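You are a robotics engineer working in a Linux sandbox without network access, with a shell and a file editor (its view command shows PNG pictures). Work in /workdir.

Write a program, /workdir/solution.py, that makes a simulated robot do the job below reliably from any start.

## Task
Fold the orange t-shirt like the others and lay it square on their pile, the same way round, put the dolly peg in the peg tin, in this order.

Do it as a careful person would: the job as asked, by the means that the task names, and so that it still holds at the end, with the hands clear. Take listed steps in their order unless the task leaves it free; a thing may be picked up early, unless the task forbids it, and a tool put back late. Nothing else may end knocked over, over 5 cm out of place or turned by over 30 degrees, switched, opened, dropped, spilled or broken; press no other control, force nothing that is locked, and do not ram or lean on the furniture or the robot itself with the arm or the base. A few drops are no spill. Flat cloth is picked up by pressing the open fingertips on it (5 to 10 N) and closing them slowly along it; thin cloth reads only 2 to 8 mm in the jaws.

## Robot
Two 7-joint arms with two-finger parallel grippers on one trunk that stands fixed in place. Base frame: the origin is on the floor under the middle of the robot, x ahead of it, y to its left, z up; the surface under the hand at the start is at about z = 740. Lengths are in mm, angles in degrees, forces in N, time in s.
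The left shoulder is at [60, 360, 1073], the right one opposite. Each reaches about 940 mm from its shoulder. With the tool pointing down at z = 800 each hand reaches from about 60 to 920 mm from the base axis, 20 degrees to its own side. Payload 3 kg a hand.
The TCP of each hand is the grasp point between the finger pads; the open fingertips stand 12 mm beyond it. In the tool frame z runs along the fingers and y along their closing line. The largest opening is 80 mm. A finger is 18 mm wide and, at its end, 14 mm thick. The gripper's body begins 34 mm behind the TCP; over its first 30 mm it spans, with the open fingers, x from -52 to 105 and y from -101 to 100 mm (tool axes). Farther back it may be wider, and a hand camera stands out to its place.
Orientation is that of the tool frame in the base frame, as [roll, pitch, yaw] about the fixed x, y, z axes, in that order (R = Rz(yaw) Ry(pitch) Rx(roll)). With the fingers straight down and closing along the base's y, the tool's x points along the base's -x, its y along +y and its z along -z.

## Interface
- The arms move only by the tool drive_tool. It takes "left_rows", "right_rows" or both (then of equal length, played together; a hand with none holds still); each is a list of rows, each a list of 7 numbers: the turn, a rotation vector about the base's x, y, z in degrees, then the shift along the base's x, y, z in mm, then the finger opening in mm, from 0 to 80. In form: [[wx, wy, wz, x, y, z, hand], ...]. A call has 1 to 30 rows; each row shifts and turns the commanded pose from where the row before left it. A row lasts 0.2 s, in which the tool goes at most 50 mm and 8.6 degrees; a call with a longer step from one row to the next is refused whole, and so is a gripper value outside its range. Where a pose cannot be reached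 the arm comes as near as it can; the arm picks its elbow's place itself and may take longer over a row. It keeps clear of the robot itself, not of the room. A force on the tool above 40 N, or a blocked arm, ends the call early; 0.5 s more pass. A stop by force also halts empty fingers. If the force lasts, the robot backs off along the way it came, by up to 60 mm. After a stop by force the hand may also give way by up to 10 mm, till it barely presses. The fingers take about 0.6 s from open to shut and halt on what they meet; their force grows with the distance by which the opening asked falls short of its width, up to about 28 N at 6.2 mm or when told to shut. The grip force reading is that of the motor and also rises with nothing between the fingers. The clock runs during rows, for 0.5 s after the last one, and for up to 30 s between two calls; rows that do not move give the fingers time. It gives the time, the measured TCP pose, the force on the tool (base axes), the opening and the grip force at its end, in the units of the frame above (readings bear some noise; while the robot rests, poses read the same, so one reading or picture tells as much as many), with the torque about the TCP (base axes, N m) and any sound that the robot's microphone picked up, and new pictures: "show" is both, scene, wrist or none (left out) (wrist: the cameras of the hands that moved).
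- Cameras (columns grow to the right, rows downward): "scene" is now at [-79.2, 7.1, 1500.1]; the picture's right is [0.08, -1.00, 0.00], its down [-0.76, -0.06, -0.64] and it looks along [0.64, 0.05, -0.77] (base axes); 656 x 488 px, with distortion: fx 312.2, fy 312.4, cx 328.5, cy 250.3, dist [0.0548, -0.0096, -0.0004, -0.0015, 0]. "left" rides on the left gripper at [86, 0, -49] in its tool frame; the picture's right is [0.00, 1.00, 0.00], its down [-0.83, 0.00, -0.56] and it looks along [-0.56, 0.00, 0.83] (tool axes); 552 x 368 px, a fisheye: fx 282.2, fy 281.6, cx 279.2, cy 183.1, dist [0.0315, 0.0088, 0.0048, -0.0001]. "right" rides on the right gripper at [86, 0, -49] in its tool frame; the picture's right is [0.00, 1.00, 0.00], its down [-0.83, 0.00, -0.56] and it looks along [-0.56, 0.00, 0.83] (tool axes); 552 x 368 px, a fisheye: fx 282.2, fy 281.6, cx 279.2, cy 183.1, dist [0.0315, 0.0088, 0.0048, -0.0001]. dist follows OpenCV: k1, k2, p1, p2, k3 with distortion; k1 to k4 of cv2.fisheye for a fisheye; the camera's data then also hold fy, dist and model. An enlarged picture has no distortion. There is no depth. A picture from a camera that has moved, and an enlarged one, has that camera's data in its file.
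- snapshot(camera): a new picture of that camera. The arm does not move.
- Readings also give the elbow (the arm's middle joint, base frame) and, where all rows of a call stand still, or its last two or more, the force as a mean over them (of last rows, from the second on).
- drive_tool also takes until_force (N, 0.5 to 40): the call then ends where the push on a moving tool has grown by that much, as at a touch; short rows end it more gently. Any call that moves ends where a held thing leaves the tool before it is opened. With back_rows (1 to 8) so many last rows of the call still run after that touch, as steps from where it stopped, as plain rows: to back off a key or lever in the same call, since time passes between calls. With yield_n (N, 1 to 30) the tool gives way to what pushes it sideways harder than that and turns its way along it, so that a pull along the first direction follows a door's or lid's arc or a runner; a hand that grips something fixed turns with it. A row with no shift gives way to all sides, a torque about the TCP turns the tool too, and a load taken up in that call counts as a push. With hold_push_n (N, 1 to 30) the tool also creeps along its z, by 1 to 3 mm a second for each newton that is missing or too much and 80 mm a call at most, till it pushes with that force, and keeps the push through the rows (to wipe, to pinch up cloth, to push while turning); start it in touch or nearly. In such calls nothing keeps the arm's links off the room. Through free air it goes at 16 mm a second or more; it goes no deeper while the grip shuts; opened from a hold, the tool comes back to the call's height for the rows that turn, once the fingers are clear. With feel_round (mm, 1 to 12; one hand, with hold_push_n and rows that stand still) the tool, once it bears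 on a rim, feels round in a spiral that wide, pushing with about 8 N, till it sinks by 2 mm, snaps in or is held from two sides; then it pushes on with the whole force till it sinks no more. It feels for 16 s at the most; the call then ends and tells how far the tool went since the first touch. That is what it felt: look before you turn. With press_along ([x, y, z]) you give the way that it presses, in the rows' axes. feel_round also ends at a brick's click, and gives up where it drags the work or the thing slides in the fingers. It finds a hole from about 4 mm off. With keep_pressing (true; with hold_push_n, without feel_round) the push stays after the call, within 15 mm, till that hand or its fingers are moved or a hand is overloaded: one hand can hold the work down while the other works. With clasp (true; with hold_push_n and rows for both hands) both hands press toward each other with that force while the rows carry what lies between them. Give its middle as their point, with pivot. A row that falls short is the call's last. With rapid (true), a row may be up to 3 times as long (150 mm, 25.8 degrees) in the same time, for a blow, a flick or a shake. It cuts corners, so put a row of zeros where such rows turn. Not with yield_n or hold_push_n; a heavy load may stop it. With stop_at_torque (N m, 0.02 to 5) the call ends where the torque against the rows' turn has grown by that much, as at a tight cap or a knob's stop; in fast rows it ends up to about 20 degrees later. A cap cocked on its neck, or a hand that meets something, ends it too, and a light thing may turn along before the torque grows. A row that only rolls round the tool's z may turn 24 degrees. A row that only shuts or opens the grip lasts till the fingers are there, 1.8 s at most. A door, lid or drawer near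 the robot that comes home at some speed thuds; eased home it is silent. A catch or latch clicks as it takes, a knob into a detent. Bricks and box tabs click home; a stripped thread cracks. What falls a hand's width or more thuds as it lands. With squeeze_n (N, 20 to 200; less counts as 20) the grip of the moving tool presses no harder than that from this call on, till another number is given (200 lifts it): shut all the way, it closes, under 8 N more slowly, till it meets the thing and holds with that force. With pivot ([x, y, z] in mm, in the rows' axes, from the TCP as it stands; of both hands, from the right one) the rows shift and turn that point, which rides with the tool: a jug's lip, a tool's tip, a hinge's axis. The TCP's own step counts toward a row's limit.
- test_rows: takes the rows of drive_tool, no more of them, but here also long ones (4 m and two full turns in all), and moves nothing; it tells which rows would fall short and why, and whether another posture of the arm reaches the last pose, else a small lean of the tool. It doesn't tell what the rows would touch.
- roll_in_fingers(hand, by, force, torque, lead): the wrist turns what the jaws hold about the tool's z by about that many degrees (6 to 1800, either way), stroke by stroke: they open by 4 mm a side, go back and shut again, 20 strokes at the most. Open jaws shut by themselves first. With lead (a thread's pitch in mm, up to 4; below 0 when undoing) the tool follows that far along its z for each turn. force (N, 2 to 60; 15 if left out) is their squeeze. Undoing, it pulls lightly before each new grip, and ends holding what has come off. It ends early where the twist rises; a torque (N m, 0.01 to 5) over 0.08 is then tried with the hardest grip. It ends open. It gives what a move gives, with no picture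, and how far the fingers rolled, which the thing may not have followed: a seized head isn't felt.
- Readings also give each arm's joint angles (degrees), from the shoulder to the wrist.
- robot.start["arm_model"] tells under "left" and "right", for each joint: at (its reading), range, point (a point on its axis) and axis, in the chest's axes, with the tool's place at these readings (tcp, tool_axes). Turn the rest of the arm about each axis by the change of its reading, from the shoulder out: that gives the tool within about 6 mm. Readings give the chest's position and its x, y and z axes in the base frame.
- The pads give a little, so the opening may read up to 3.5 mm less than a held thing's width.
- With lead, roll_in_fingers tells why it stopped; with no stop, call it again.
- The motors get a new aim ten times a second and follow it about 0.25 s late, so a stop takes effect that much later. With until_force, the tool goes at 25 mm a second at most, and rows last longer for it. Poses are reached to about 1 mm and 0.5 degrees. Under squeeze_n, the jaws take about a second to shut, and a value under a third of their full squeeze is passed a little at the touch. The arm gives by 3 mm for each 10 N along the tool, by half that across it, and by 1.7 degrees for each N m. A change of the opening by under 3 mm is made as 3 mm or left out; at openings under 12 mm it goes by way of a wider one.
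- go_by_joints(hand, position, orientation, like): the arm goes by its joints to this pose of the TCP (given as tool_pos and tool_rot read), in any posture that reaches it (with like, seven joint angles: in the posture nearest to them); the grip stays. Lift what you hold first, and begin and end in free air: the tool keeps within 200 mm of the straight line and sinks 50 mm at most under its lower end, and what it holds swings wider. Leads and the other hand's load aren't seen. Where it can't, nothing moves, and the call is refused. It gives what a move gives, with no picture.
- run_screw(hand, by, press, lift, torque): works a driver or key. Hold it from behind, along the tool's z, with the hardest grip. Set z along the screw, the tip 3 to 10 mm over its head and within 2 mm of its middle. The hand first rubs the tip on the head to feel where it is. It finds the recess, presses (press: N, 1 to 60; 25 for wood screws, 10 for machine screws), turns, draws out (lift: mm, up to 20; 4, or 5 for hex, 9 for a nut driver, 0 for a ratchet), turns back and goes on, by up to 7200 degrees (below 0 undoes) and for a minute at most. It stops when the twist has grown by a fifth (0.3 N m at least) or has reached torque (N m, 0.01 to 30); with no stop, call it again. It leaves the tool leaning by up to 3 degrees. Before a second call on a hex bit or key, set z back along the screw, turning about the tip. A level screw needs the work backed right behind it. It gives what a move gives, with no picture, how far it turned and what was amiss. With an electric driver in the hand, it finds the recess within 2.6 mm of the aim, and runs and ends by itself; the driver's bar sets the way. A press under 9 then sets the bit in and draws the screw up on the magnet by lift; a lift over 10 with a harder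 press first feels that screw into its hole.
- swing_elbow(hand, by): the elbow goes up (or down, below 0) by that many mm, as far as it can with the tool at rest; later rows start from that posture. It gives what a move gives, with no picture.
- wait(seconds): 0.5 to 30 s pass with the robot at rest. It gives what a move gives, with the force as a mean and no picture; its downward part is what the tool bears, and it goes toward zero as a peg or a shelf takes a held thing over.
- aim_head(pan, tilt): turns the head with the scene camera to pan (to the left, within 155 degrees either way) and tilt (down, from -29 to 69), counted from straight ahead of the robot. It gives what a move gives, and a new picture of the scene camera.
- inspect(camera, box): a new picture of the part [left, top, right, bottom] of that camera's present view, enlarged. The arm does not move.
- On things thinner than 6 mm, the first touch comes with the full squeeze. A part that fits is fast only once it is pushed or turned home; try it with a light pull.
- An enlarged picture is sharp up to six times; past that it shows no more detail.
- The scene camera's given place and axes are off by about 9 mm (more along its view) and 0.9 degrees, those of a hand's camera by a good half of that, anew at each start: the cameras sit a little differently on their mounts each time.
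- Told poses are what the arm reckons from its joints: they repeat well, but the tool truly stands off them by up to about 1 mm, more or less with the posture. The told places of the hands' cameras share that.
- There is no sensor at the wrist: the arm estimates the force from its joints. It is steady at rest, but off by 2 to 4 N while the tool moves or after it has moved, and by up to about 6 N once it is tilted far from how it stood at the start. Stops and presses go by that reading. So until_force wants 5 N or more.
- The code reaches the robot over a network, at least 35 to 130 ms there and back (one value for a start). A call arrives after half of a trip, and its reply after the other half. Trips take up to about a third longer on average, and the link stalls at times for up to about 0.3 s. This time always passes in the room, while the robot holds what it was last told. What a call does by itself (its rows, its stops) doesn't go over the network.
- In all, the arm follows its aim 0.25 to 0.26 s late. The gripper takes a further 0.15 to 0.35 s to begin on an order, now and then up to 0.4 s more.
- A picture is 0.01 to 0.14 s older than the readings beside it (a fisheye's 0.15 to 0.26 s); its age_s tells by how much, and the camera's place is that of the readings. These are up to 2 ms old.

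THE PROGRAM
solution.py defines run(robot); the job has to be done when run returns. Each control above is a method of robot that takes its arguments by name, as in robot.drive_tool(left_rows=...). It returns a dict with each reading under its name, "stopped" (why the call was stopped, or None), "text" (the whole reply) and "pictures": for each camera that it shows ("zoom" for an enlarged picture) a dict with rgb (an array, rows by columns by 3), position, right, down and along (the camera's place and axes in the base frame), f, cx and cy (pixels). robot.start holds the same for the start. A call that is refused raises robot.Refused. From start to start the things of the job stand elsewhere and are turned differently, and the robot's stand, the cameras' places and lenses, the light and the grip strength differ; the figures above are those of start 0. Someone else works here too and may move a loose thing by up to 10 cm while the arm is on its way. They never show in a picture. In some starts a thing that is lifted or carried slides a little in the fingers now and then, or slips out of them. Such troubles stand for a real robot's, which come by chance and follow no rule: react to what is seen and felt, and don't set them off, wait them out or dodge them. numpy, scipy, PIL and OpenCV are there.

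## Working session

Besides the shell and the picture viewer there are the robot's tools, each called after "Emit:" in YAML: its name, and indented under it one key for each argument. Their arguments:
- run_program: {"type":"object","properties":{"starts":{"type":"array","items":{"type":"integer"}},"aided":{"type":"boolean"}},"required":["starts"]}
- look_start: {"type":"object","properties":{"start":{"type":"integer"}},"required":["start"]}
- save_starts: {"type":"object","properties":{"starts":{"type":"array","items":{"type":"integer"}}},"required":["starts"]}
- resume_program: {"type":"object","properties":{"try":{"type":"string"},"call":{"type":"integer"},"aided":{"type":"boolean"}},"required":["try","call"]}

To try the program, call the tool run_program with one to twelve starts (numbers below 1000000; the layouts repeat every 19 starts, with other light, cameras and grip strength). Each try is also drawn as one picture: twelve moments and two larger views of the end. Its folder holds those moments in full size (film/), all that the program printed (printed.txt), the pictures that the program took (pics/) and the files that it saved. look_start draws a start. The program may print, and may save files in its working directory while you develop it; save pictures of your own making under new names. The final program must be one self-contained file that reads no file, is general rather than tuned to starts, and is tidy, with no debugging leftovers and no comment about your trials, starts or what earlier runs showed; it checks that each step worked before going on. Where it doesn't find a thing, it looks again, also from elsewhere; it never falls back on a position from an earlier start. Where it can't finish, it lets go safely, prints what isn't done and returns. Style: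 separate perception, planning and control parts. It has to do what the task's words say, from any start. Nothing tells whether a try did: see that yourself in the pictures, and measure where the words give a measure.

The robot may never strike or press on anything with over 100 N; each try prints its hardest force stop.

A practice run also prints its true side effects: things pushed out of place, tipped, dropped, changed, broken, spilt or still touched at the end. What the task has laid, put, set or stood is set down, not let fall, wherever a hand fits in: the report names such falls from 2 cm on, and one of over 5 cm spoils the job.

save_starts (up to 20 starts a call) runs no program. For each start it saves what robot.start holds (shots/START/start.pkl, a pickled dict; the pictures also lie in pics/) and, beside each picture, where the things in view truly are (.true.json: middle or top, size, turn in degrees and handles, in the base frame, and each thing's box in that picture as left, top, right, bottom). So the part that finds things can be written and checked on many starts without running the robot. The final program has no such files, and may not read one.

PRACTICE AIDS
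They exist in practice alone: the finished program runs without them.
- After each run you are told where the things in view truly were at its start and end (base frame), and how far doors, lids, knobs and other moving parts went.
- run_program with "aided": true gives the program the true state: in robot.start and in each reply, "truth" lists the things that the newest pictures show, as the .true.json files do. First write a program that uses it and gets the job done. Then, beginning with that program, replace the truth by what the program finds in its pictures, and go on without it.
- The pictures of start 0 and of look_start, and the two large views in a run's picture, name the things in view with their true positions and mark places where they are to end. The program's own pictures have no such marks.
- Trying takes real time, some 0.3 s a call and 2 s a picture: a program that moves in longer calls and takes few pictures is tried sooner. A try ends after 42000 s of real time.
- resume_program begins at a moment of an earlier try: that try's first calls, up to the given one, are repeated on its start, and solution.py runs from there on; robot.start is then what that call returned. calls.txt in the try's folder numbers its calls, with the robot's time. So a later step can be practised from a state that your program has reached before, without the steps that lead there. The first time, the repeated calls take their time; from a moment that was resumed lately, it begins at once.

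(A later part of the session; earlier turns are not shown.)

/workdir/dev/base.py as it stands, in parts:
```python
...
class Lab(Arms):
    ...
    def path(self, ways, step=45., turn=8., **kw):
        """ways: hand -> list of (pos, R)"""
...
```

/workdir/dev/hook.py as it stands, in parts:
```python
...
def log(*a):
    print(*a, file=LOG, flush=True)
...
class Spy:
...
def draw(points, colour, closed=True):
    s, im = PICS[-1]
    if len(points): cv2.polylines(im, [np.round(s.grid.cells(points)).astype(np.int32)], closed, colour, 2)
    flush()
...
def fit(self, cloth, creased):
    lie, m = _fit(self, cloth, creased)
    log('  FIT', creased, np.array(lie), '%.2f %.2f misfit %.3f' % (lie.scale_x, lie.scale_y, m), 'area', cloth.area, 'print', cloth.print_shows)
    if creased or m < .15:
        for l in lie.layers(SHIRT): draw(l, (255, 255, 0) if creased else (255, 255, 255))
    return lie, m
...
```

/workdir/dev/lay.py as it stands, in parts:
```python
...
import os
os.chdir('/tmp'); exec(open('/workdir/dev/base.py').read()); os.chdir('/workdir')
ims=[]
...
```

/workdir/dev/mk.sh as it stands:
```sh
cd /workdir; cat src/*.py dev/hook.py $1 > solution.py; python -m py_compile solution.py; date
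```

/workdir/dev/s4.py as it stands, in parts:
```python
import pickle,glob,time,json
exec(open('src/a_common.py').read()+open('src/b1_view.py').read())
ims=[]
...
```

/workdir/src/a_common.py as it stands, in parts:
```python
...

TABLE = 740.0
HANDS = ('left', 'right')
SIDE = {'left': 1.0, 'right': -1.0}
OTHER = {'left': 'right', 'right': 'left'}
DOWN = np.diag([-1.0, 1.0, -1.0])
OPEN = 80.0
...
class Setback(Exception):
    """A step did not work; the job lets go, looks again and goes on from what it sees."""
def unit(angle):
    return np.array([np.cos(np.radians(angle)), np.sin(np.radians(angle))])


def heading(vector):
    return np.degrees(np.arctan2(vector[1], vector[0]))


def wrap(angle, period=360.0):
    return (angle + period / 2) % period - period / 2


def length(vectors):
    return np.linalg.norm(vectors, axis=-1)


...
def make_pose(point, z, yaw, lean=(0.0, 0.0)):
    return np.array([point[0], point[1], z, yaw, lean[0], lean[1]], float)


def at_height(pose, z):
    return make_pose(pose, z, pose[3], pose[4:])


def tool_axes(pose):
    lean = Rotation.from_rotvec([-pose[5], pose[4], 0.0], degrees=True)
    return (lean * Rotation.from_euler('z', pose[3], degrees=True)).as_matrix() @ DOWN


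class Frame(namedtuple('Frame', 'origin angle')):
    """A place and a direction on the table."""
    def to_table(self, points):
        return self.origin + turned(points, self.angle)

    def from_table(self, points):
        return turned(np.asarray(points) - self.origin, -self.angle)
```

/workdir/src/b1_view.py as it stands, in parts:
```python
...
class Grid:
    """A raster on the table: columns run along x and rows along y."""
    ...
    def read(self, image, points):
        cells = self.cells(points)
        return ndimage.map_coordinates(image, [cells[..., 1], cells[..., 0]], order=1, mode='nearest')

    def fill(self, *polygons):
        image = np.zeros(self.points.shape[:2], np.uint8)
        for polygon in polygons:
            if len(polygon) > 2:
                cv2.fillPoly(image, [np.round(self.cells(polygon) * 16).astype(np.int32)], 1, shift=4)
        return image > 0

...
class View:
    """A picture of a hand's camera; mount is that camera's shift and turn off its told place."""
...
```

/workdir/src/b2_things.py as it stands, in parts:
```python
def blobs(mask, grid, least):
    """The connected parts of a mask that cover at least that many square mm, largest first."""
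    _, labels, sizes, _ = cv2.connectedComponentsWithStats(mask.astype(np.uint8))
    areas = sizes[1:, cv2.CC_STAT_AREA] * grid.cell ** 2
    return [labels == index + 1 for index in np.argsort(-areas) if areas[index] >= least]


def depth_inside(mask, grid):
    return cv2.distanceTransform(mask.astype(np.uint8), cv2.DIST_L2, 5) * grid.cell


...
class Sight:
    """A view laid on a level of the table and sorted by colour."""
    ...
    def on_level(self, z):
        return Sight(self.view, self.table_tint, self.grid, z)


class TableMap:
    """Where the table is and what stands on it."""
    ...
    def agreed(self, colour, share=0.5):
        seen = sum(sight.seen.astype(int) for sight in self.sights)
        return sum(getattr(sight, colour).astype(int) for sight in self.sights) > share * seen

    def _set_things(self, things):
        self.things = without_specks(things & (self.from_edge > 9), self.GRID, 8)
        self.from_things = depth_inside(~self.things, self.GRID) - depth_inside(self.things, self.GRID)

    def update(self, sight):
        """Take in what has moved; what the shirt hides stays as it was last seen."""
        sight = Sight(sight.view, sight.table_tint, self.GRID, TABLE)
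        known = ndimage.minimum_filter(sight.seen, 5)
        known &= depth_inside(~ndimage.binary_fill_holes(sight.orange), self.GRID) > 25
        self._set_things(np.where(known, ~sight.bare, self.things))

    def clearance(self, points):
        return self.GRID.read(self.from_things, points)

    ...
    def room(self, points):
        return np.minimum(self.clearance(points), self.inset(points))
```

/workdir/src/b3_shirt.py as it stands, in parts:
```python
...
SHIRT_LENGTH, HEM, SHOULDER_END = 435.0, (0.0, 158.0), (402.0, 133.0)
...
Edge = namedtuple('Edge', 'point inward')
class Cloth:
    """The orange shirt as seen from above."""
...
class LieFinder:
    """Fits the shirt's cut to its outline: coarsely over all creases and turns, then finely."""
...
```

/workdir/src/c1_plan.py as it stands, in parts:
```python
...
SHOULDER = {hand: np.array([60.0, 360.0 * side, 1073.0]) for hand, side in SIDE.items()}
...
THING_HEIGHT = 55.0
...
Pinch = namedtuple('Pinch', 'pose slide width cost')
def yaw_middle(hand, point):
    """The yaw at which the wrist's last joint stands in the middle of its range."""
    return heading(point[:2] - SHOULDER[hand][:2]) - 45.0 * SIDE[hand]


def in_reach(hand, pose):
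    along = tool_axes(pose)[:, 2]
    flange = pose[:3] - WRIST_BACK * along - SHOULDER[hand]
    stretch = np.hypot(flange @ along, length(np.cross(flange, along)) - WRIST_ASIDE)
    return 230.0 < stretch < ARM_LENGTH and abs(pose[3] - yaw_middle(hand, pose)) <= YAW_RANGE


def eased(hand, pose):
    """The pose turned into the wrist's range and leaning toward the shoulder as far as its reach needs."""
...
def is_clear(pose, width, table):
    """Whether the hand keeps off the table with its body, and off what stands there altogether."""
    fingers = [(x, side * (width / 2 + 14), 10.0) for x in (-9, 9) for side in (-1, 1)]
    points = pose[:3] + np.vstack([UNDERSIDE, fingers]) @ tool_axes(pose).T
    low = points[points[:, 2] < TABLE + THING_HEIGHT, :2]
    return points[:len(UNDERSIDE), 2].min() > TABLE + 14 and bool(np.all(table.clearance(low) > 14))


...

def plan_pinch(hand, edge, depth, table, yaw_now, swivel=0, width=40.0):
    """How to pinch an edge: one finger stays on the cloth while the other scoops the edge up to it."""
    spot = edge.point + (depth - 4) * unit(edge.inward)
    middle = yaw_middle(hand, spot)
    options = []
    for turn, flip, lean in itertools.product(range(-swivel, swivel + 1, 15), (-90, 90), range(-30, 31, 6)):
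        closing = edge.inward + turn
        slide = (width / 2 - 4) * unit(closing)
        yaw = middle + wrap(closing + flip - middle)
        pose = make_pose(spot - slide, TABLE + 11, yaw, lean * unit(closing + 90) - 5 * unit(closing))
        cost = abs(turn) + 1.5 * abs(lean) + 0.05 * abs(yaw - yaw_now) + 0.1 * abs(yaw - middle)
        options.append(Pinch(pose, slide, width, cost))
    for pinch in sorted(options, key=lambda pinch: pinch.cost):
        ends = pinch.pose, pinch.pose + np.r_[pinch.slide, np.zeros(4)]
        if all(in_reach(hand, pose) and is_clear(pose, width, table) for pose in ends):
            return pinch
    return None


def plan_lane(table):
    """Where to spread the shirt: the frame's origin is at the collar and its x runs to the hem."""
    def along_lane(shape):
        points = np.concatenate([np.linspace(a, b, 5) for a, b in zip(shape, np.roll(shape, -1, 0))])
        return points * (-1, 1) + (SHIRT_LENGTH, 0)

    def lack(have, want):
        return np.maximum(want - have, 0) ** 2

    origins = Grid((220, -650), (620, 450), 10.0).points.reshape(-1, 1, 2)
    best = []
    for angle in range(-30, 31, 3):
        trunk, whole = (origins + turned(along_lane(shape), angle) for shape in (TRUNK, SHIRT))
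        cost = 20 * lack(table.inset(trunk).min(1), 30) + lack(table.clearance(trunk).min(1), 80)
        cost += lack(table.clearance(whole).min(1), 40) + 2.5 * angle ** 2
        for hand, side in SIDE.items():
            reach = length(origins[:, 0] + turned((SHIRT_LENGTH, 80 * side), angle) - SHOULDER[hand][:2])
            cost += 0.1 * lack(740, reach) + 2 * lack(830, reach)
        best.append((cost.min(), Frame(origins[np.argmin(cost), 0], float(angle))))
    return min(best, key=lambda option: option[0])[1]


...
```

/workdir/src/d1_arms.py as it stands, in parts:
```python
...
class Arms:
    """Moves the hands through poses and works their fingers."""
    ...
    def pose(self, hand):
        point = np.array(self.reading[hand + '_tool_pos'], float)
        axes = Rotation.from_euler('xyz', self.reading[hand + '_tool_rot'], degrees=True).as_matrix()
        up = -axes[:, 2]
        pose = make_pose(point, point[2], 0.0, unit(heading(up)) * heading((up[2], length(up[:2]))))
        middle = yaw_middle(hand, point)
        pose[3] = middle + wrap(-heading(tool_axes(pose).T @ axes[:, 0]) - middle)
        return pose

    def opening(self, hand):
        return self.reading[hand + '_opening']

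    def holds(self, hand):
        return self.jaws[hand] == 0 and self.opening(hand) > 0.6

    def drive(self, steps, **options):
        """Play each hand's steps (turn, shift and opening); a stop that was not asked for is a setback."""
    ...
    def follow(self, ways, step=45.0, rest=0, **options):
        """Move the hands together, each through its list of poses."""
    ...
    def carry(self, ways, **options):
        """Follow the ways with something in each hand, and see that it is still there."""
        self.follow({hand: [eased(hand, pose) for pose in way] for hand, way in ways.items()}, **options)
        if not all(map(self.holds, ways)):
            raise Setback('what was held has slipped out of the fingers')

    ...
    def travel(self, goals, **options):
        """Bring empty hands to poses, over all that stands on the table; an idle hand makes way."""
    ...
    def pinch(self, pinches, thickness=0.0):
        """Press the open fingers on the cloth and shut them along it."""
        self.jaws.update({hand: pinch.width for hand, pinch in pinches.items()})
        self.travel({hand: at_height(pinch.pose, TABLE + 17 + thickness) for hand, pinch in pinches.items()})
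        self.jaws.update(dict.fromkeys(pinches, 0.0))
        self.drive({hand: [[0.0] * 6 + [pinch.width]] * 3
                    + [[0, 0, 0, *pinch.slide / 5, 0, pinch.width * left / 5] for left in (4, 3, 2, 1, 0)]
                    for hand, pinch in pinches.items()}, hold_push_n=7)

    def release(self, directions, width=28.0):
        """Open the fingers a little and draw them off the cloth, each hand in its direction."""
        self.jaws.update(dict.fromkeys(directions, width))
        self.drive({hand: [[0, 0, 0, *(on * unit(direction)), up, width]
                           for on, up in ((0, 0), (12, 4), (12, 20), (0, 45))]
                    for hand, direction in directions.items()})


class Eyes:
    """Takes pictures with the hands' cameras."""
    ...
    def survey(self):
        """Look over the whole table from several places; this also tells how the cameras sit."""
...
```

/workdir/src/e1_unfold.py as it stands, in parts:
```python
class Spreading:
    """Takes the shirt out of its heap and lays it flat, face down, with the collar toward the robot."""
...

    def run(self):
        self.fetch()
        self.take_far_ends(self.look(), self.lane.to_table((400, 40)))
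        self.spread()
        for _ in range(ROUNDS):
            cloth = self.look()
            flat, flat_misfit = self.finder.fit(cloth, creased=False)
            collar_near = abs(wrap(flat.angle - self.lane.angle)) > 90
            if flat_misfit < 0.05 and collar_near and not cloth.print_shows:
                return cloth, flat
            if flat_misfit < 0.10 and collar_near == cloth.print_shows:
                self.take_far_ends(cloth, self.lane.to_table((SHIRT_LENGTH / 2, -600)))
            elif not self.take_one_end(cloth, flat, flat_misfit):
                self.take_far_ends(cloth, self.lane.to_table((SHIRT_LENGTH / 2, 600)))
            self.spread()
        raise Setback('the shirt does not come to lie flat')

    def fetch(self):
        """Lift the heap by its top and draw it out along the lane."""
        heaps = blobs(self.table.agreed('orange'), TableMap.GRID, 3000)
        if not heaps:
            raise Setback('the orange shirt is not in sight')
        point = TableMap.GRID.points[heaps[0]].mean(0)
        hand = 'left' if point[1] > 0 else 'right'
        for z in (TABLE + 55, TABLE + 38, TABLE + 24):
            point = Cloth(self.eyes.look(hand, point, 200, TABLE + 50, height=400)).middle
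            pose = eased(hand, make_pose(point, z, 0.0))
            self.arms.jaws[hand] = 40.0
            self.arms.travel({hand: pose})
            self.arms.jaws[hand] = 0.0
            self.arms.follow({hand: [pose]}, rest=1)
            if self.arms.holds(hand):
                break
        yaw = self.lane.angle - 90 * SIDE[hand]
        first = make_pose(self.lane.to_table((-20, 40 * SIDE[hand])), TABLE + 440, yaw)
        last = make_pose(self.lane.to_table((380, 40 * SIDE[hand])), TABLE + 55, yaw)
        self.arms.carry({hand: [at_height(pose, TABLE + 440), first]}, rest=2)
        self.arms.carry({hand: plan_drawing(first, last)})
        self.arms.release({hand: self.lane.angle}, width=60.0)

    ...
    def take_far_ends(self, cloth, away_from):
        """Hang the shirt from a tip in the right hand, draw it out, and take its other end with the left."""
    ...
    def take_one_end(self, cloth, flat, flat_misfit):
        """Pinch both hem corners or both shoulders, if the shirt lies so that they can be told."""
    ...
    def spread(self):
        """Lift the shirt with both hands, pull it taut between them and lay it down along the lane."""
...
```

View /workdir/pics/a.png

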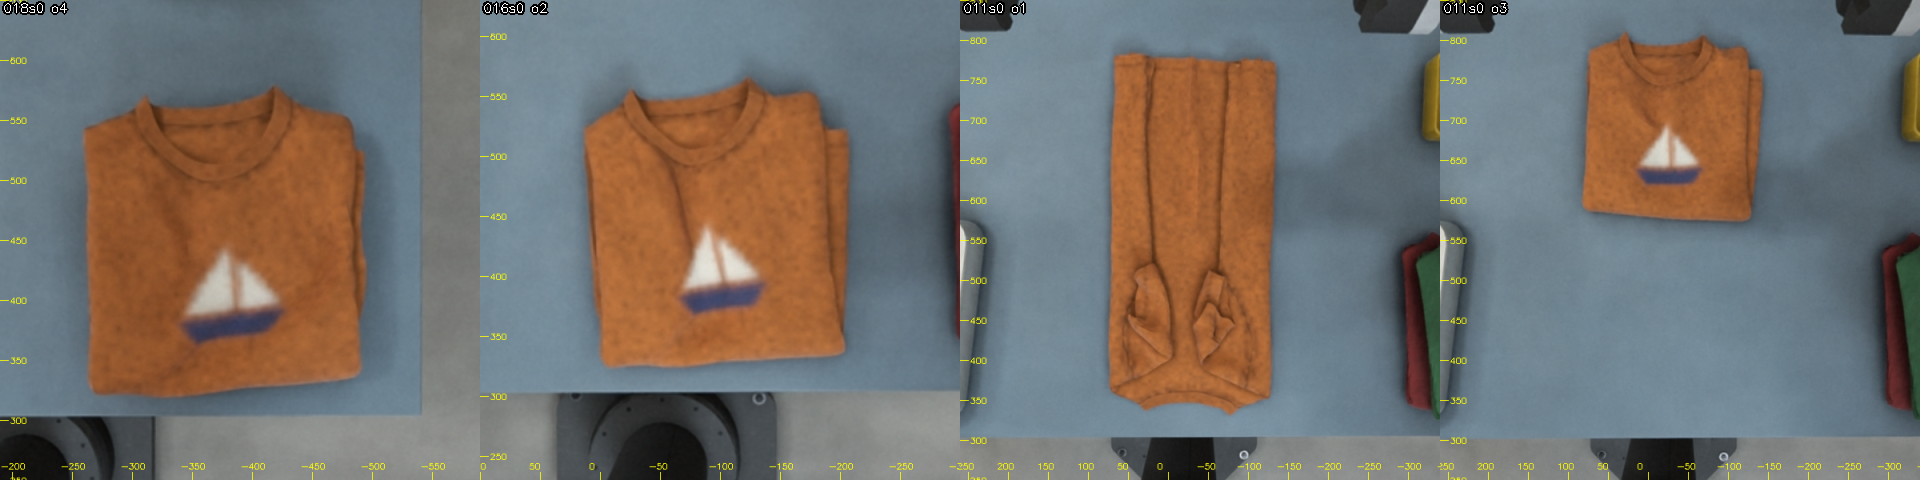

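```bash
cd /workdir && python - <<'EOF'
def sub(p,a,b):
    s=open(p).read(); assert s.count(a)==1,(p,a,s.count(a)); open(p,'w').write(s.replace(a,b))
open('dev/ed.py','w').write('''def sub(p,a,b):
    p='/workdir/'+p; s=open(p).read(); assert s.count(a)==1,(p,a,s.count(a)); open(p,'w').write(s.replace(a,b))
def between(p,a,b,new):
    p='/workdir/'+p; s=open(p).read(); i=s.index(a); j=s.index(b,i) if b else len(s); open(p,'w').write(s[:i]+new+s[j:])
''')
import sys; sys.path.insert(0,'dev')
from ed import *
between('src/c1_plan.py','def plan_pinch(','def plan_lane(','''def make_pinch(hand, spot, closing, flip, lean, width=40.0, tilt=1.5):
    """A pinch of an edge: the inner finger stays on the cloth at the spot, the outer one scoops the edge up to it.

    The tilt lowers the outer finger, but not onto the table, where it would jam as it slides.
    """
    slide = (width / 2 - 4) * unit(closing)
    pose = make_pose(spot - width / 2 * unit(closing), TABLE + 12, within_wrist(hand, spot, closing + flip),
                     lean * unit(closing + 90) - tilt * unit(closing))
    return Pinch(pose, slide, width, 0.0)


def plan_pinch(hand, edge, depth, table, yaw_now, swivel=0):
    """The handiest pinch of an edge that is within reach and clear of other things, or None."""
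    spot = edge.point + depth * unit(edge.inward)
    options = []
    for turn, flip, lean in itertools.product(range(-swivel, swivel + 1, 15), (-90, 90), range(-30, 31, 6)):
        pinch = make_pinch(hand, spot, edge.inward + turn, flip, lean)
        twist = 0.05 * abs(pinch.pose[3] - yaw_now) + 0.1 * abs(pinch.pose[3] - yaw_middle(hand, spot))
        options.append(pinch._replace(cost=abs(turn) + 1.5 * abs(lean) + twist))
    for pinch in sorted(options, key=lambda pinch: pinch.cost):
        ends = pinch.pose, pinch.pose + np.r_[pinch.slide, np.zeros(4)]
        if all(in_reach(hand, pose) and is_clear(pose, pinch.width, table) for pose in ends):
            return pinch
    return None


''')
sub('src/c1_plan.py','''def in_reach(''','''def within_wrist(hand, point, yaw):
    middle = yaw_middle(hand, point)
    return middle + wrap(yaw - middle)


def in_reach(''')
sub('src/d1_arms.py','''        middle = yaw_middle(hand, point)
        pose[3] = middle + wrap(-heading(tool_axes(pose).T @ axes[:, 0]) - middle)
''','''        pose[3] = within_wrist(hand, point, -heading(tool_axes(pose).T @ axes[:, 0]))
''')
sub('src/d1_arms.py',"[[0.0] * 6 + [pinch.width]] * 3","[[0.0] * 6 + [pinch.width]] * 4")
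sub('src/d1_arms.py',"TABLE + 17 + thickness","TABLE + 18 + thickness")
EOF
cat > src/b4_slab.py <<'EOF'
class Slab:
    """Something oblong as seen from above: its frame lies at its middle, with x along its straight sides."""

    def __init__(self, outline, about=None):
        middle, sides, angle = cv2.minAreaRect(outline.astype(np.float32))
        about = angle + 90 * (sides[1] > sides[0]) if about is None else about
        frame = Frame(np.array(middle), about + wrap(angle - about, 90))
        local = frame.from_table(outline)
        flanks = local[np.abs(local[:, 0]) < local[:, 0].max() - 35]
        if len(flanks) > 40:
            slopes = [stats.siegelslopes(*flanks[flanks[:, 1] * side > 0][::3].T[::-1])[0] for side in (1, -1)]
            frame = Frame(frame.origin, frame.angle + heading((1.0, np.mean(slopes))))
            local = frame.from_table(outline)
        self.outline = outline
        self.frame = Frame(frame.to_table((local.min(0) + local.max(0)) / 2), frame.angle)
        self.size = np.ptp(local, axis=0)
        self.fullness = cv2.contourArea(outline.astype(np.float32)) / self.size.prod()

    def extent(self, direction, near, far):
        """How far the outline reaches along x or against it, at distances from the middle line in a range."""
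        x, y = self.frame.from_table(self.outline).T
        return np.mean([(x * direction)[(y * side > near) & (y * side < far)].max(initial=0) for side in (1, -1)])

    def collar_first(self):
        """The same folded shirt with x toward its collar, whose two tips stand out beyond neck and shoulders."""
        def tips(direction):
            return 2 * self.extent(direction, 40, 70) - self.extent(direction, 0, 20) - self.extent(direction, 80, 90)

        return Slab(self.outline, self.frame.angle + 180 * (tips(-1) > tips(1)))


def find_blob(mask, grid, areas, name):
    """The outline of the largest part of a mask whose area lies in a range."""
    parts = [part for part in blobs(mask, grid, areas[0]) if part.sum() * grid.cell ** 2 < areas[1]]
    if not parts:
        raise Setback(f'{name} is not in sight')
    return grid.outline(parts[0])


def find_peg(wood, grid):
    """The dolly peg among the wood-coloured parts of a picture, told by its length and width, or None."""
    closed = ndimage.binary_closing(wood, np.ones((int(6 / grid.cell) | 1,) * 2))
    found = []
    for part in blobs(closed, grid, 600):
        middle, sides, angle = cv2.minAreaRect(grid.points[part].astype(np.float32))
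        unlike = abs(max(sides) - PEG_LENGTH) / 25 + abs(min(sides) - PEG_WIDTH) / 14
        found.append((unlike, Frame(np.array(middle), angle + 90 * (sides[1] > sides[0]))))
    return min([*found, (1.0, None)], key=lambda option: option[0])[1]


def collar_frame(cloth, lie):
    """The frame of a spread shirt: its origin lies between the collar's tips and its x runs to the hem."""
    frame = Frame(lie.to_table(np.array([SHIRT_LENGTH, 0.0])), wrap(lie.angle + 180))
    x, y = frame.from_table(cloth.outline).T
    top = x[np.abs(y) < 90].min()
    band = y[(x < top + 14) & (np.abs(y) < 100)]
    collar = frame.to_table((top, np.clip((band.min() + band.max()) / 2, -15, 15)))
    return Frame(collar, heading(np.array(lie[:2]) - collar))


EOF
cat > src/c2_fold.py <<'EOF'
Flap = namedtuple('Flap', 'edge target arch')
FLAP_DEPTH = 24.0


def plan_flaps(cloth, frame, half_width):
    """For each side of the shirt, what is to be turned onto its back next: the sleeve, then the hem's corner."""
    flaps = []
    for side in (1, -1):
        outline = frame.from_table(cloth.outline) * (1, side)
        along, out = outline.T
        hem = along[np.abs(out) < 60].max()
        if out[along < 200].max() > half_width + 32:
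            tip = outline[np.argmax(out - 2 * np.maximum(np.abs(along - 112) - 23, 0) - 1e3 * (out < half_width + 30))]
            lands, arch = tip, 55.0
        elif out.max() > half_width + 22:
            corner = outline[np.argmax(along + out)]
            tip = outline[np.argmax(out - 5 * np.abs(along - corner[0] + 22))]
            lands, arch = (hem - 22, HEM[1]), 25.0
        else:
            continue
        target = (lands[0], side * (2 * half_width - lands[1] + FLAP_DEPTH))
        flaps.append(Flap(Edge(frame.to_table(tip * (1, side)), frame.angle - 90 * side), frame.to_table(target), arch))
    return flaps


def plan_arch(first, last, arch, count=7):
    """A way over half an ellipse."""
    return [first + (last - first) * (1 - cos) / 2 + (0, 0, arch * sin, 0, 0, 0)
            for cos, sin in unit(np.linspace(0, 180, count + 1)[1:]).T]


def plan_flap_hand(flap, depth, table, yaws):
    """The hand that turns a flap over most easily, its pinch and the pose at which it lets go."""
    options = []
    for hand in HANDS:
        pinch = plan_pinch(hand, flap.edge, depth, table, yaws[hand], swivel=60)
        if pinch:
            inward = unit(flap.edge.inward)
            swivel = wrap(heading(pinch.slide) - flap.edge.inward)
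            last = make_pose(flap.target - (depth - FLAP_DEPTH) * inward, TABLE + 28, pinch.pose[3] - swivel, 20 * inward)
            options.append((pinch.cost + 1.5 * length(eased(hand, last) - last), hand, pinch, last))
    if not options:
        raise Setback('no hand gets at the side of the shirt')
    return min(options, key=lambda option: option[0])[1:]


def plan_peg_grips(hand, peg, floor, table):
    """The poses in which a hand can hold a peg that lies on a floor, by how the peg then sits in the fingers."""
    grips = {}
    for flip, pitch, roll in itertools.product((0, 180), range(-30, 31, 6), (-18, 18, -12, 12, -6, 6, 0)):
        lean = pitch * unit(peg.angle) + roll * unit(peg.angle + 90)
        z = floor + 13.5 + 0.4 * abs(roll) + 0.08 * abs(pitch)
        pose = make_pose(peg.origin, z, within_wrist(hand, peg.origin, peg.angle + flip), lean)
        pose[:2] += (z - floor - PEG_WIDTH / 2) * np.radians(lean)
        if in_reach(hand, pose) and (table is None or is_clear(pose, PEG_OPENING, table)):
            twist = abs(pose[3] - yaw_middle(hand, pose))
            grips[flip, pitch] = abs(pitch) / 2 + 2 * abs(roll) + 0.03 * twist, pose
    return grips


def plan_peg_move(peg, tin, table):
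    """A hand and its poses to take the peg and to set it down: in the tin, or else where the other hand gets at it."""
    def moves(hand, places, floor, obstacles):
        takes = plan_peg_grips(hand, peg, TABLE, table)
        for extra, place in places:
            for sit, (cost, pose) in plan_peg_grips(hand, place, floor, obstacles).items():
                if sit in takes:
                    yield extra + cost + takes[sit][0], hand, takes[sit][1], pose

    in_tin = [(abs(turn), Frame(tin.origin, tin.angle + flip + turn)) for flip in (0, 180) for turn in (-15, 0, 15)]
    options = [move for hand in HANDS for move in moves(hand, in_tin, TIN_FLOOR, None)]
    if not options:
        points = Grid((350, -400), (800, 400), 20.0).points.reshape(-1, 2)
        reach = np.max([length(points - SHOULDER[hand][:2]) for hand in HANDS], 0)
        cost = 3 * np.maximum(150 - table.room(points), 0) + np.maximum(reach - 720, 0)
        spot = points[np.argmin(cost + 0.1 * length(points - peg.origin))]
        between = [(0.1 * abs(wrap(angle - peg.angle)), Frame(spot, angle)) for angle in range(0, 360, 30)]
        if length(spot - peg.origin) > 40:
            options = [move for hand in HANDS for move in moves(hand, between, TABLE, table)]
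    if not options:
        raise Setback('no hand gets at both the peg and its tin')
    return min(options, key=lambda option: option[0])[1:]


EOF
cat > src/e2_fold.py <<'EOF'
class Folding:
    """Folds the spread shirt to the size of those on the pile: both sides onto its back, then in half."""

    def __init__(self, arms, eyes, table, size):
        self.arms, self.eyes, self.table, self.size = arms, eyes, table, size

    def run(self, cloth, frame):
        middle = frame.to_table((SHIRT_LENGTH / 2, 0))
        for _ in range(4):
            flaps = plan_flaps(cloth, frame, self.size[1] / 2 - 6)
            if not flaps:
                break
            for flap in flaps:
                self.turn_over(flap)
            cloth = Cloth(self.eyes.look('right', middle, 280, TABLE + 7))
        strip = Slab(cloth.outline, frame.angle)
        self.halve(strip)
        middle = strip.frame.to_table((SHIRT_LENGTH / 4, 0))
        cloth = Cloth(self.eyes.look('right', middle, 200, TABLE + 14, height=440))
        return Slab(cloth.outline, frame.angle)

    def turn_over(self, flap):
        for depth in FLAP_DEPTH + np.array([0, 8, 16]):
            yaws = {hand: self.arms.pose(hand)[3] for hand in HANDS}
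            hand, pinch, last = plan_flap_hand(flap, depth, self.table, yaws)
            self.arms.pinch({hand: pinch}, thickness=2)
            if self.arms.holds(hand):
                self.arms.carry({hand: plan_arch(self.arms.pose(hand), last, flap.arch)})
                self.arms.release({hand: flap.edge.inward}, width=25.0)
                return
        raise Setback('a side of the shirt could not be pinched')

    def halve(self, strip):
        """Carry the shoulders over to the hem with both hands."""
        frame = strip.frame
        along, across = frame.from_table(strip.outline).T
        collar = along.min()
        shoulders, hem = across[np.abs(along - collar - 50) < 15], across[along > along.max() - 60]
        places = {hand: (shoulders.min() + shoulders.max()) / 2 + 74 * side for hand, side in SIDE.items()}
        for depth in (42, 48, 54):
            self.arms.pinch({hand: make_pinch(hand, frame.to_table((collar + depth, places[hand])), frame.angle,
                                              -90 * side, 10 * side, tilt=3.5)
                             for hand, side in SIDE.items() if not self.arms.holds(hand)}, thickness=3)
            if all(map(self.arms.holds, HANDS)):
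                break
        ways = {}
        for hand, side in SIDE.items():
            first = self.arms.pose(hand)
            held_at = frame.from_table(first[:2])[0] - collar
            end = frame.to_table((collar + 2 * self.size[0] - held_at, (hem.min() + hem.max()) / 2 + 74 * side))
            shift = make_pose(end, first[2], first[3], first[4:]) - first
            ways[hand] = [at_height(first + share * shift, TABLE + z) for share, z in
                          ((0.07, 70), (0.25, 140), (0.51, 180), (0.77, 140), (0.96, 75), (1.0, 38))]
        self.arms.carry(ways)
        self.arms.release(dict.fromkeys(HANDS, frame.angle), width=25.0)


class Stacking:
    """Slides the folded shirt beside the pile and draws it up onto the pile by its edge."""

    GAP = 100.0

    def __init__(self, arms, eyes, table):
        self.arms, self.eyes, self.table = arms, eyes, table
        outline = find_blob(table.agreed('green') & table.top, TableMap.GRID, (15e3, 9e4), 'the pile of shirts')
        self.hand = 'left' if outline[:, 1].mean() > 0 else 'right'
        self.pile = self.look_at_pile(outline.mean(0))

    def look_at_pile(self, point):
        sight = self.eyes.look(self.hand, point, 220, PILE_TOP - 4, height=440)
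        return Slab(find_blob(sight.green, sight.grid, (25e3, 7e4), 'the pile of shirts')).collar_first()

    def look_at_shirt(self, frame, floor):
        return Slab(Cloth(self.eyes.look(self.hand, frame.origin, 200, floor + 14, height=440)).outline, frame.angle)

    def run(self, package):
        self.pile = self.look_at_pile(self.pile.frame.origin)
        frame = self.pile.frame
        side = np.sign(frame.from_table(package.frame.origin)[1])
        beside = Frame(frame.to_table((0, side * ((self.pile.size[1] + package.size[1]) / 2 + self.GAP))), frame.angle)
        for _ in range(4):
            off = beside.from_table(package.frame.origin)
            if np.all(np.abs(off) < (8, 20)) and abs(wrap(package.frame.angle - frame.angle)) < 2:
                break
            package = self.look_at_shirt(self.slide(package.frame, beside), TABLE)
        self.draw_up(package, side)
        return self.look_at_shirt(frame, PILE_TOP)

    def slide(self, now, goal):
        """Press the open fingers on the folded shirt and push it over the table; gives where it should then lie."""
        hand, turn = self.hand, np.clip(wrap(goal.angle - now.angle), -100, 100)
        middle = (yaw_middle(hand, now.origin) + yaw_middle(hand, goal.origin) - turn) / 2
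        yaw = middle + wrap(now.angle + 90 - middle, 180)
        self.arms.jaws[hand] = OPEN
        self.arms.travel({hand: eased(hand, make_pose(now.origin, TABLE + 26, yaw))})
        self.arms.drive({hand: [[0.0] * 6 + [OPEN]] * 3}, hold_push_n=5)
        last = make_pose(goal.origin, self.arms.pose(hand)[2], yaw + turn)
        self.arms.follow({hand: [last]}, step=25, hold_push_n=5)
        return Frame(goal.origin, now.angle + turn)

    def draw_up(self, package, side):
        hand, frame = self.hand, package.frame
        spot = frame.to_table((0, -side * (package.size[1] / 2 - 36)))
        closing = frame.angle + 90 * side
        flip = min((-90, 90), key=lambda flip: abs(wrap(closing + flip - yaw_middle(hand, spot))))
        self.arms.pinch({hand: make_pinch(hand, spot, closing, flip, 0, width=52.0, tilt=5.0)}, thickness=6)
        first = self.arms.pose(hand)
        end = self.pile.frame.to_table(frame.from_table(first[:2]) - (0, 13 * side))
        yaw = first[3] + wrap(self.pile.frame.angle - frame.angle)
        way = length(first[:2] - end)
        self.arms.carry({hand: [make_pose(end + (first[:2] - end) * left / way, PILE_TOP + z, yaw) for left, z in
                                ((way + 10, 28), (way - 5, 68), (130, 68), (90, 58), (12, 58), (0, 30))]}, step=30)
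        self.arms.release({hand: closing + 180}, width=35.0)


class PegPutting:
    """Puts the dolly peg in its tin."""

    def __init__(self, arms, eyes, table):
        self.arms, self.eyes, self.table = arms, eyes, table

    def look(self, point, z):
        return self.eyes.look('left' if point[1] > 0 else 'right', point, 170, z, height=340)

    def run(self):
        grid = TableMap.GRID
        tin = Slab(find_blob(self.table.agreed('yellow') & self.table.top, grid, (6e3, 4e4), 'the peg tin')).frame
        peg = find_peg(self.table.agreed('wood') & self.table.top, grid)
        for _ in range(5):
            sight = self.look(tin.origin, TIN_RIM)
            tin = Slab(find_blob(sight.yellow, sight.grid, (6e3, 4e4), 'the peg tin')).frame
            inside = find_peg(sight.on_level(TIN_FLOOR + PEG_WIDTH / 2).wood, sight.grid)
            if inside and np.all(np.abs(tin.from_table(inside.origin)) < (25, 45)):
                return
            if peg:
                sight = self.look(peg.origin, TABLE + PEG_WIDTH / 2)
                peg = find_peg(sight.wood, sight.grid)
            if not peg:
                raise Setback('the dolly peg is not in sight')
            self.table.update(sight)
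            self.table.leave_out(peg.to_table([(-70, -28), (70, -28), (70, 28), (-70, 28)]))
            hand, take, put = plan_peg_move(peg, tin, self.table)
            if self.take(hand, take):
                self.put(hand, take, put)
                peg = Frame(put[:2], put[3])
        raise Setback('the dolly peg does not come to lie in its tin')

    def take(self, hand, pose):
        self.arms.jaws[hand] = PEG_OPENING
        self.arms.travel({hand: pose})
        self.arms.jaws[hand] = 0.0
        self.arms.drive({hand: [[0.0] * 7]})
        return self.arms.opening(hand) > PEG_WIDTH / 2

    def put(self, hand, first, last):
        """Carry the peg low, rising only over what is in the way, and set it down."""
        way = []
        for pose in np.linspace(first, last, 14):
            ends = pose[:2] + np.outer((-1, 0, 1), PEG_LENGTH / 2 * unit(pose[3]))
            at_goal = length(pose[:2] - last[:2]) < 170
            blocked = self.table.clearance(ends).min() < 15 and not at_goal
            way.append(at_height(pose, pose[2] + (THING_HEIGHT + 10 if blocked else 38)))
        self.arms.carry({hand: [*way, at_height(last, last[2] + 12)]})
        self.arms.follow({hand: [last]}, step=6, until_force=6)
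        self.arms.jaws[hand] = PEG_WIDTH + 14
        self.arms.drive({hand: [[0, 0, 0, 0, 0, up, self.arms.jaws[hand]] for up in (0, 0, 20, 45)]})


EOF
python - <<'EOF'
import sys; sys.path.insert(0,'/workdir/dev')
from ed import *
sub('src/a_common.py',"TABLE = 740.0\n","""TABLE = 740.0
PILE_TOP, TIN_FLOOR, TIN_RIM = TABLE + 42.0, TABLE + 4.0, TABLE + 30.0
PEG_LENGTH, PEG_WIDTH, PEG_OPENING = 100.0, 16.0, 40.0
""")
sub('src/b2_things.py',"    def clearance(","""    def leave_out(self, polygon):
        self._set_things(self.things & ~self.GRID.fill(polygon))

    def clearance(""")
between('src/e1_unfold.py',"    def run(self):","    def fetch(",'''    def run(self):
        self.fetch()
        self.take_far_ends(self.look(), self.lane.to_table((400, 40)))
        self.spread()
        for _ in range(5):
            cloth = self.look()
            flat, flat_misfit = self.finder.fit(cloth, creased=False)
            collar_near = abs(wrap(flat.angle - self.lane.angle)) > 90
            if flat_misfit < 0.09 and collar_near and not cloth.print_shows:
                return cloth, collar_frame(cloth, flat)
            if flat_misfit < 0.10 and collar_near == cloth.print_shows:
                self.take_far_ends(cloth, self.lane.to_table((SHIRT_LENGTH / 2, -600)))
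            elif not self.take_one_end(cloth, flat, flat_misfit):
                self.take_far_ends(cloth, self.lane.to_table((SHIRT_LENGTH / 2, 600)))
            self.spread()
        raise Setback('the shirt does not come to lie flat')

''')
EOF
cat >> dev/hook.py <<'EOF'
_slab = Slab.__init__
def slab(self, outline, about=None):
    _slab(self, outline, about)
    log('  SLAB', R(self.frame.origin), '%.1f' % self.frame.angle, R(self.size), '%.3f' % self.fullness)
    if PICS: draw(self.frame.to_table(self.size / 2 * np.array([(1, 1), (1, -1), (-1, -1), (-1, 1)])), (255, 255, 255))
Slab.__init__ = slab
_flaps = plan_flaps
def plan_flaps(cloth, frame, half):
    f = _flaps(cloth, frame, half)
    draw(frame.to_table([(0, half), (430, half), (430, -half), (0, -half)]), (0, 255, 255))
    for x in f: draw(x.target + 3 * unit(np.arange(0, 360, 45)).T, (0, 255, 0))
    a, o = frame.from_table(cloth.outline).T
    log('  SIDES', [R([o[np.abs(a - s) < 8].max(initial=0), o[np.abs(a - s) < 8].min(initial=0)]) for s in (40, 120, 200, 300, 380)], R(a.max()))
    return f
EOF
cat > dev/t2.py <<'EOF'
def run(robot):
    arms = Arms(Spy(robot)); eyes = Eyes(arms)
    try:
        table = eyes.survey()
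        K = Stacking(arms, eyes, table)
        S = Spreading(arms, eyes, table, LieFinder())
        package = Folding(arms, eyes, table, K.pile.size).run(*S.run())
        K.run(package)
        print('stacked')
        PegPutting(arms, eyes, table).run()
        print('peg')
    except Setback as e:
        print('setback', e); log(traceback.format_exc())
        S.look()
EOF
sh dev/mk.sh dev/t2.py
cat > dev/s6.py <<'EOF'
import os,sys,glob,pickle
os.chdir('/tmp'); exec(''.join(open(f).read() for f in sorted(glob.glob('/workdir/src/*.py')))); os.chdir('/workdir')
def view(d):
    v=View.__new__(View); v.__dict__.update(d); return v
def table_of(d):
    return TableMap([Sight(view(v),t,TableMap.GRID,TABLE) for v,t in pickle.load(open(d+'/survey.pkl','rb'))])
def sight_of(f,z=None):
    o=pickle.load(open(f,'rb')); p,r=o['point'],o['radius']
    return Sight(view(o['view']),o['tint'],Grid(p-1.2*r,p+1.2*r,1.),z or o['z']),o['truth']
def R(x): return np.round(np.asarray(x,float)).astype(int).tolist()
if __name__=='__main__':
  for d in sorted(glob.glob('runs/020_*')):
    t=table_of(d); g=TableMap.GRID
    pile=Slab(find_blob(t.agreed('green')&t.top,g,(15e3,9e4),'p'))
    tin=Slab(find_blob(t.agreed('yellow')&t.top,g,(6e3,4e4),'t'))
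    peg=find_peg(t.agreed('wood')&t.top,g)
    print(d,R(pile.frame.origin),R(pile.size),R(tin.frame.origin),R(tin.size),R(tin.frame.angle),peg)
    if peg:
        t.leave_out(peg.to_table([(-70, -28), (70, -28), (70, 28), (-70, 28)]))
        h,a,b=plan_peg_move(peg,tin.frame,t); print('   ',h,R(a),R(b))
        if length(b[:2]-tin.frame.origin)>30: h,a,b=plan_peg_move(Frame(b[:2],b[3]),tin.frame,t); print('   ',h,R(a),R(b))
EOF
time python dev/s6.py
```

```text
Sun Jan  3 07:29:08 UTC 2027
runs/020_start0 [434, -399] [225, 185] [730, -394] [135, 111] 90 Frame(origin=array([743.19226074, 320.53839111]), angle=146.3099365234375)
    left [743, 321, 754, -34, 0, 0] [630, 80, 754, -30, 0, 0]
    right [630, 80, 754, 150, 0, 0] [730, -394, 758, 90, 0, 0]
runs/020_start10 [537, -421] [226, 187] [892, -405] [149, 139] 162 Frame(origin=array([ 829.54418945, -374.42651367]), angle=73.0724868774414)Traceback (most recent call last):
  File "/workdir/dev/s6.py", line 20, in <module>
    h,a,b=plan_peg_move(peg,tin.frame,t); print('   ',h,R(a),R(b))
          ~~~~~~~~~~~~~^^^^^^^^^^^^^^^^^
  File "<string>", line 722, in plan_peg_move
Setback: no hand gets at both the peg and its tin

real	0m2.572s
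user	0m2.270s
sys	0m0.278s
```

```bash
cd /workdir && cat > dev/s7.py <<'EOF'
exec(open('/workdir/dev/s6.py').read().split("if __name__")[0])
ims=[]
for d in sorted(glob.glob('runs/020_*')):
    t=table_of(d); g=TableMap.GRID
    w=sum(s.seen.astype(float) for s in t.sights)+1e-3
    im=(sum(s.rgb*s.seen[...,None].astype(float) for s in t.sights)/w[...,None]).astype(np.uint8)
    im[t.agreed('wood')]=(255,0,255); im[~t.top]//=2
    ims.append(im.transpose(1,0,2)[::-1,::-1,::-1][30:300])
ims.append(ims[0]*0)
cv2.imwrite('pics/a.png',np.vstack([np.hstack(ims[i:i+3]) for i in (0,3,6)]))
EOF
python dev/s7.py
```

```text
(no output)
```

View /workdir/pics/a.png

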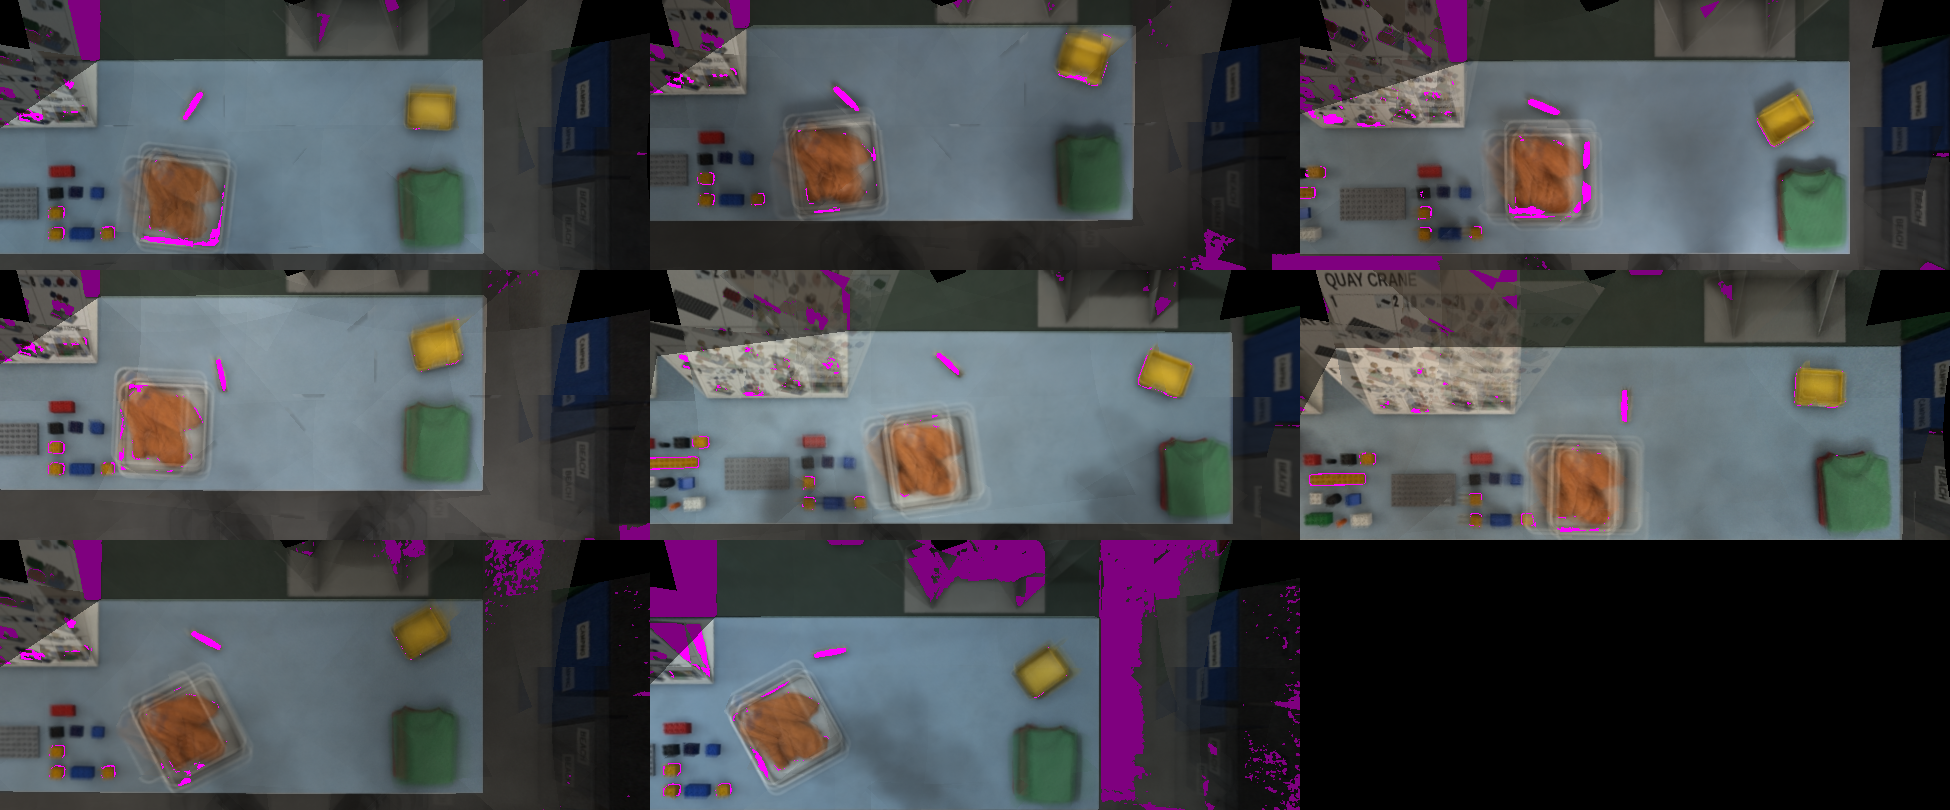

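```bash
cd /workdir && python - <<'EOF'
import sys; sys.path.insert(0,'/workdir/dev')
from ed import *
between('src/b4_slab.py','def find_peg(','def collar_frame(','''def find_peg(wood, ground, grid):
    """The dolly peg: a wooden thing of its length and width with its ground all round it, or None."""
    found = [(1.3, None)]
    for part in blobs(ndimage.binary_closing(wood, np.ones((int(6 / grid.cell) | 1,) * 2)), grid, 500):
        middle, sides, angle = cv2.minAreaRect(grid.points[part].astype(np.float32))
        around = ground[np.abs(depth_inside(~part, grid) - 12) < 4].mean()
        unlike = abs(max(sides) - PEG_LENGTH) / 30 + abs(min(sides) - PEG_WIDTH) / 20 + 2 * (1 - around)
        found.append((unlike, Frame(np.array(middle), angle + 90 * (sides[1] > sides[0]))))
    return min(found, key=lambda option: option[0])[1]


''')
sub('src/e2_fold.py',"find_peg(self.table.agreed('wood') & self.table.top, grid)","find_peg(self.table.agreed('wood') & self.table.top, self.table.agreed('bare'), grid)")
sub('src/e2_fold.py',"""            inside = find_peg(sight.on_level(TIN_FLOOR + PEG_WIDTH / 2).wood, sight.grid)""","""            sight = sight.on_level(TIN_FLOOR + PEG_WIDTH / 2)
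            inside = find_peg(sight.wood, sight.yellow, sight.grid)""")
sub('src/e2_fold.py',"find_peg(sight.wood, sight.grid)","find_peg(sight.wood, sight.bare, sight.grid)")
sub('dev/s6.py',"&t.top,g)\n","&t.top,t.agreed('bare'),g)\n")
EOF
time python dev/s6.py; sh dev/mk.sh dev/t2.py
```

```text
runs/020_start0 [434, -399] [225, 185] [730, -394] [135, 111] 90 Frame(origin=array([743.19226074, 320.53839111]), angle=146.3099365234375)
    left [743, 321, 754, -34, 0, 0] [630, 80, 754, -30, 0, 0]
    right [630, 80, 754, 150, 0, 0] [730, -394, 758, 90, 0, 0]
runs/020_start10 [537, -421] [226, 187] [892, -405] [149, 139] 162 Frame(origin=array([763.50006104, 309.00003052]), angle=45.0)
    left [765, 309, 756, -135, 8, 0] [630, 61, 754, -120, 3, 5]
    right [629, 59, 755, 60, -9, -16] [890, -404, 759, -18, -17, 6]
runs/020_start15 [433, -645] [231, 187] [703, -554] [147, 114] 122 Frame(origin=array([739.19073486, 167.30413818]), angle=66.03751373291016)
    left [740, 167, 756, -114, 5, -2] [610, -100, 754, -120, 0, 0]
    right [610, -100, 754, 60, 0, 0] [703, -554, 758, -58, 0, 0]
runs/020_start2 [540, -415] [226, 186] [833, -415] [149, 124] 102 Frame(origin=array([745.5, 234. ]), angle=12.52880859375)
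    left [748, 234, 755, 13, 18, 4] [612, 100, 755, 0, 18, 0]
    right [612, 100, 754, 0, 0, 0] [833, -415, 758, 102, 0, 0]
runs/020_start3 [435, -748] [230, 188] [750, -646] [136, 114] 72 Frame(origin=array([779.99432373,   3.13018799]), angle=47.48955154418945)
    right [779, 2, 754, 47, -8, -9] [749, -648, 758, 72, -4, -11]
runs/020_start4 [390, -774] [230, 194] [706, -663] [153, 114] 83 Frame(origin=array([652.5, -75. ]), angle=180.0)
    right [652, -75, 754, 0, 0, 0] [706, -663, 758, 83, 0, 0]
runs/020_start8 [439, -378] [224, 188] [783, -366] [150, 118] 114 Frame(origin=array([759.00006104, 280.50006104]), angle=63.43495178222656)
    left [759, 281, 754, -117, 3, 5] [630, 81, 754, -120, 3, 5]
    right [630, 81, 754, 60, 0, 0] [783, -366, 758, 114, 0, 0]
runs/020_start9 [383, -286] [220, 190] [666, -279] [138, 108] 124 Frame(origin=array([722.77453613, 358.46533203]), angle=98.74616241455078)
    left [723, 358, 754, -81, 0, 0] [530, 180, 754, -90, 0, 0]
    right [530, 180, 754, 90, 0, 0] [666, -279, 758, 124, 0, 0]
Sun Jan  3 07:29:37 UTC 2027
real	0m6.852s
user	0m6.591s
sys	0m0.326s
```

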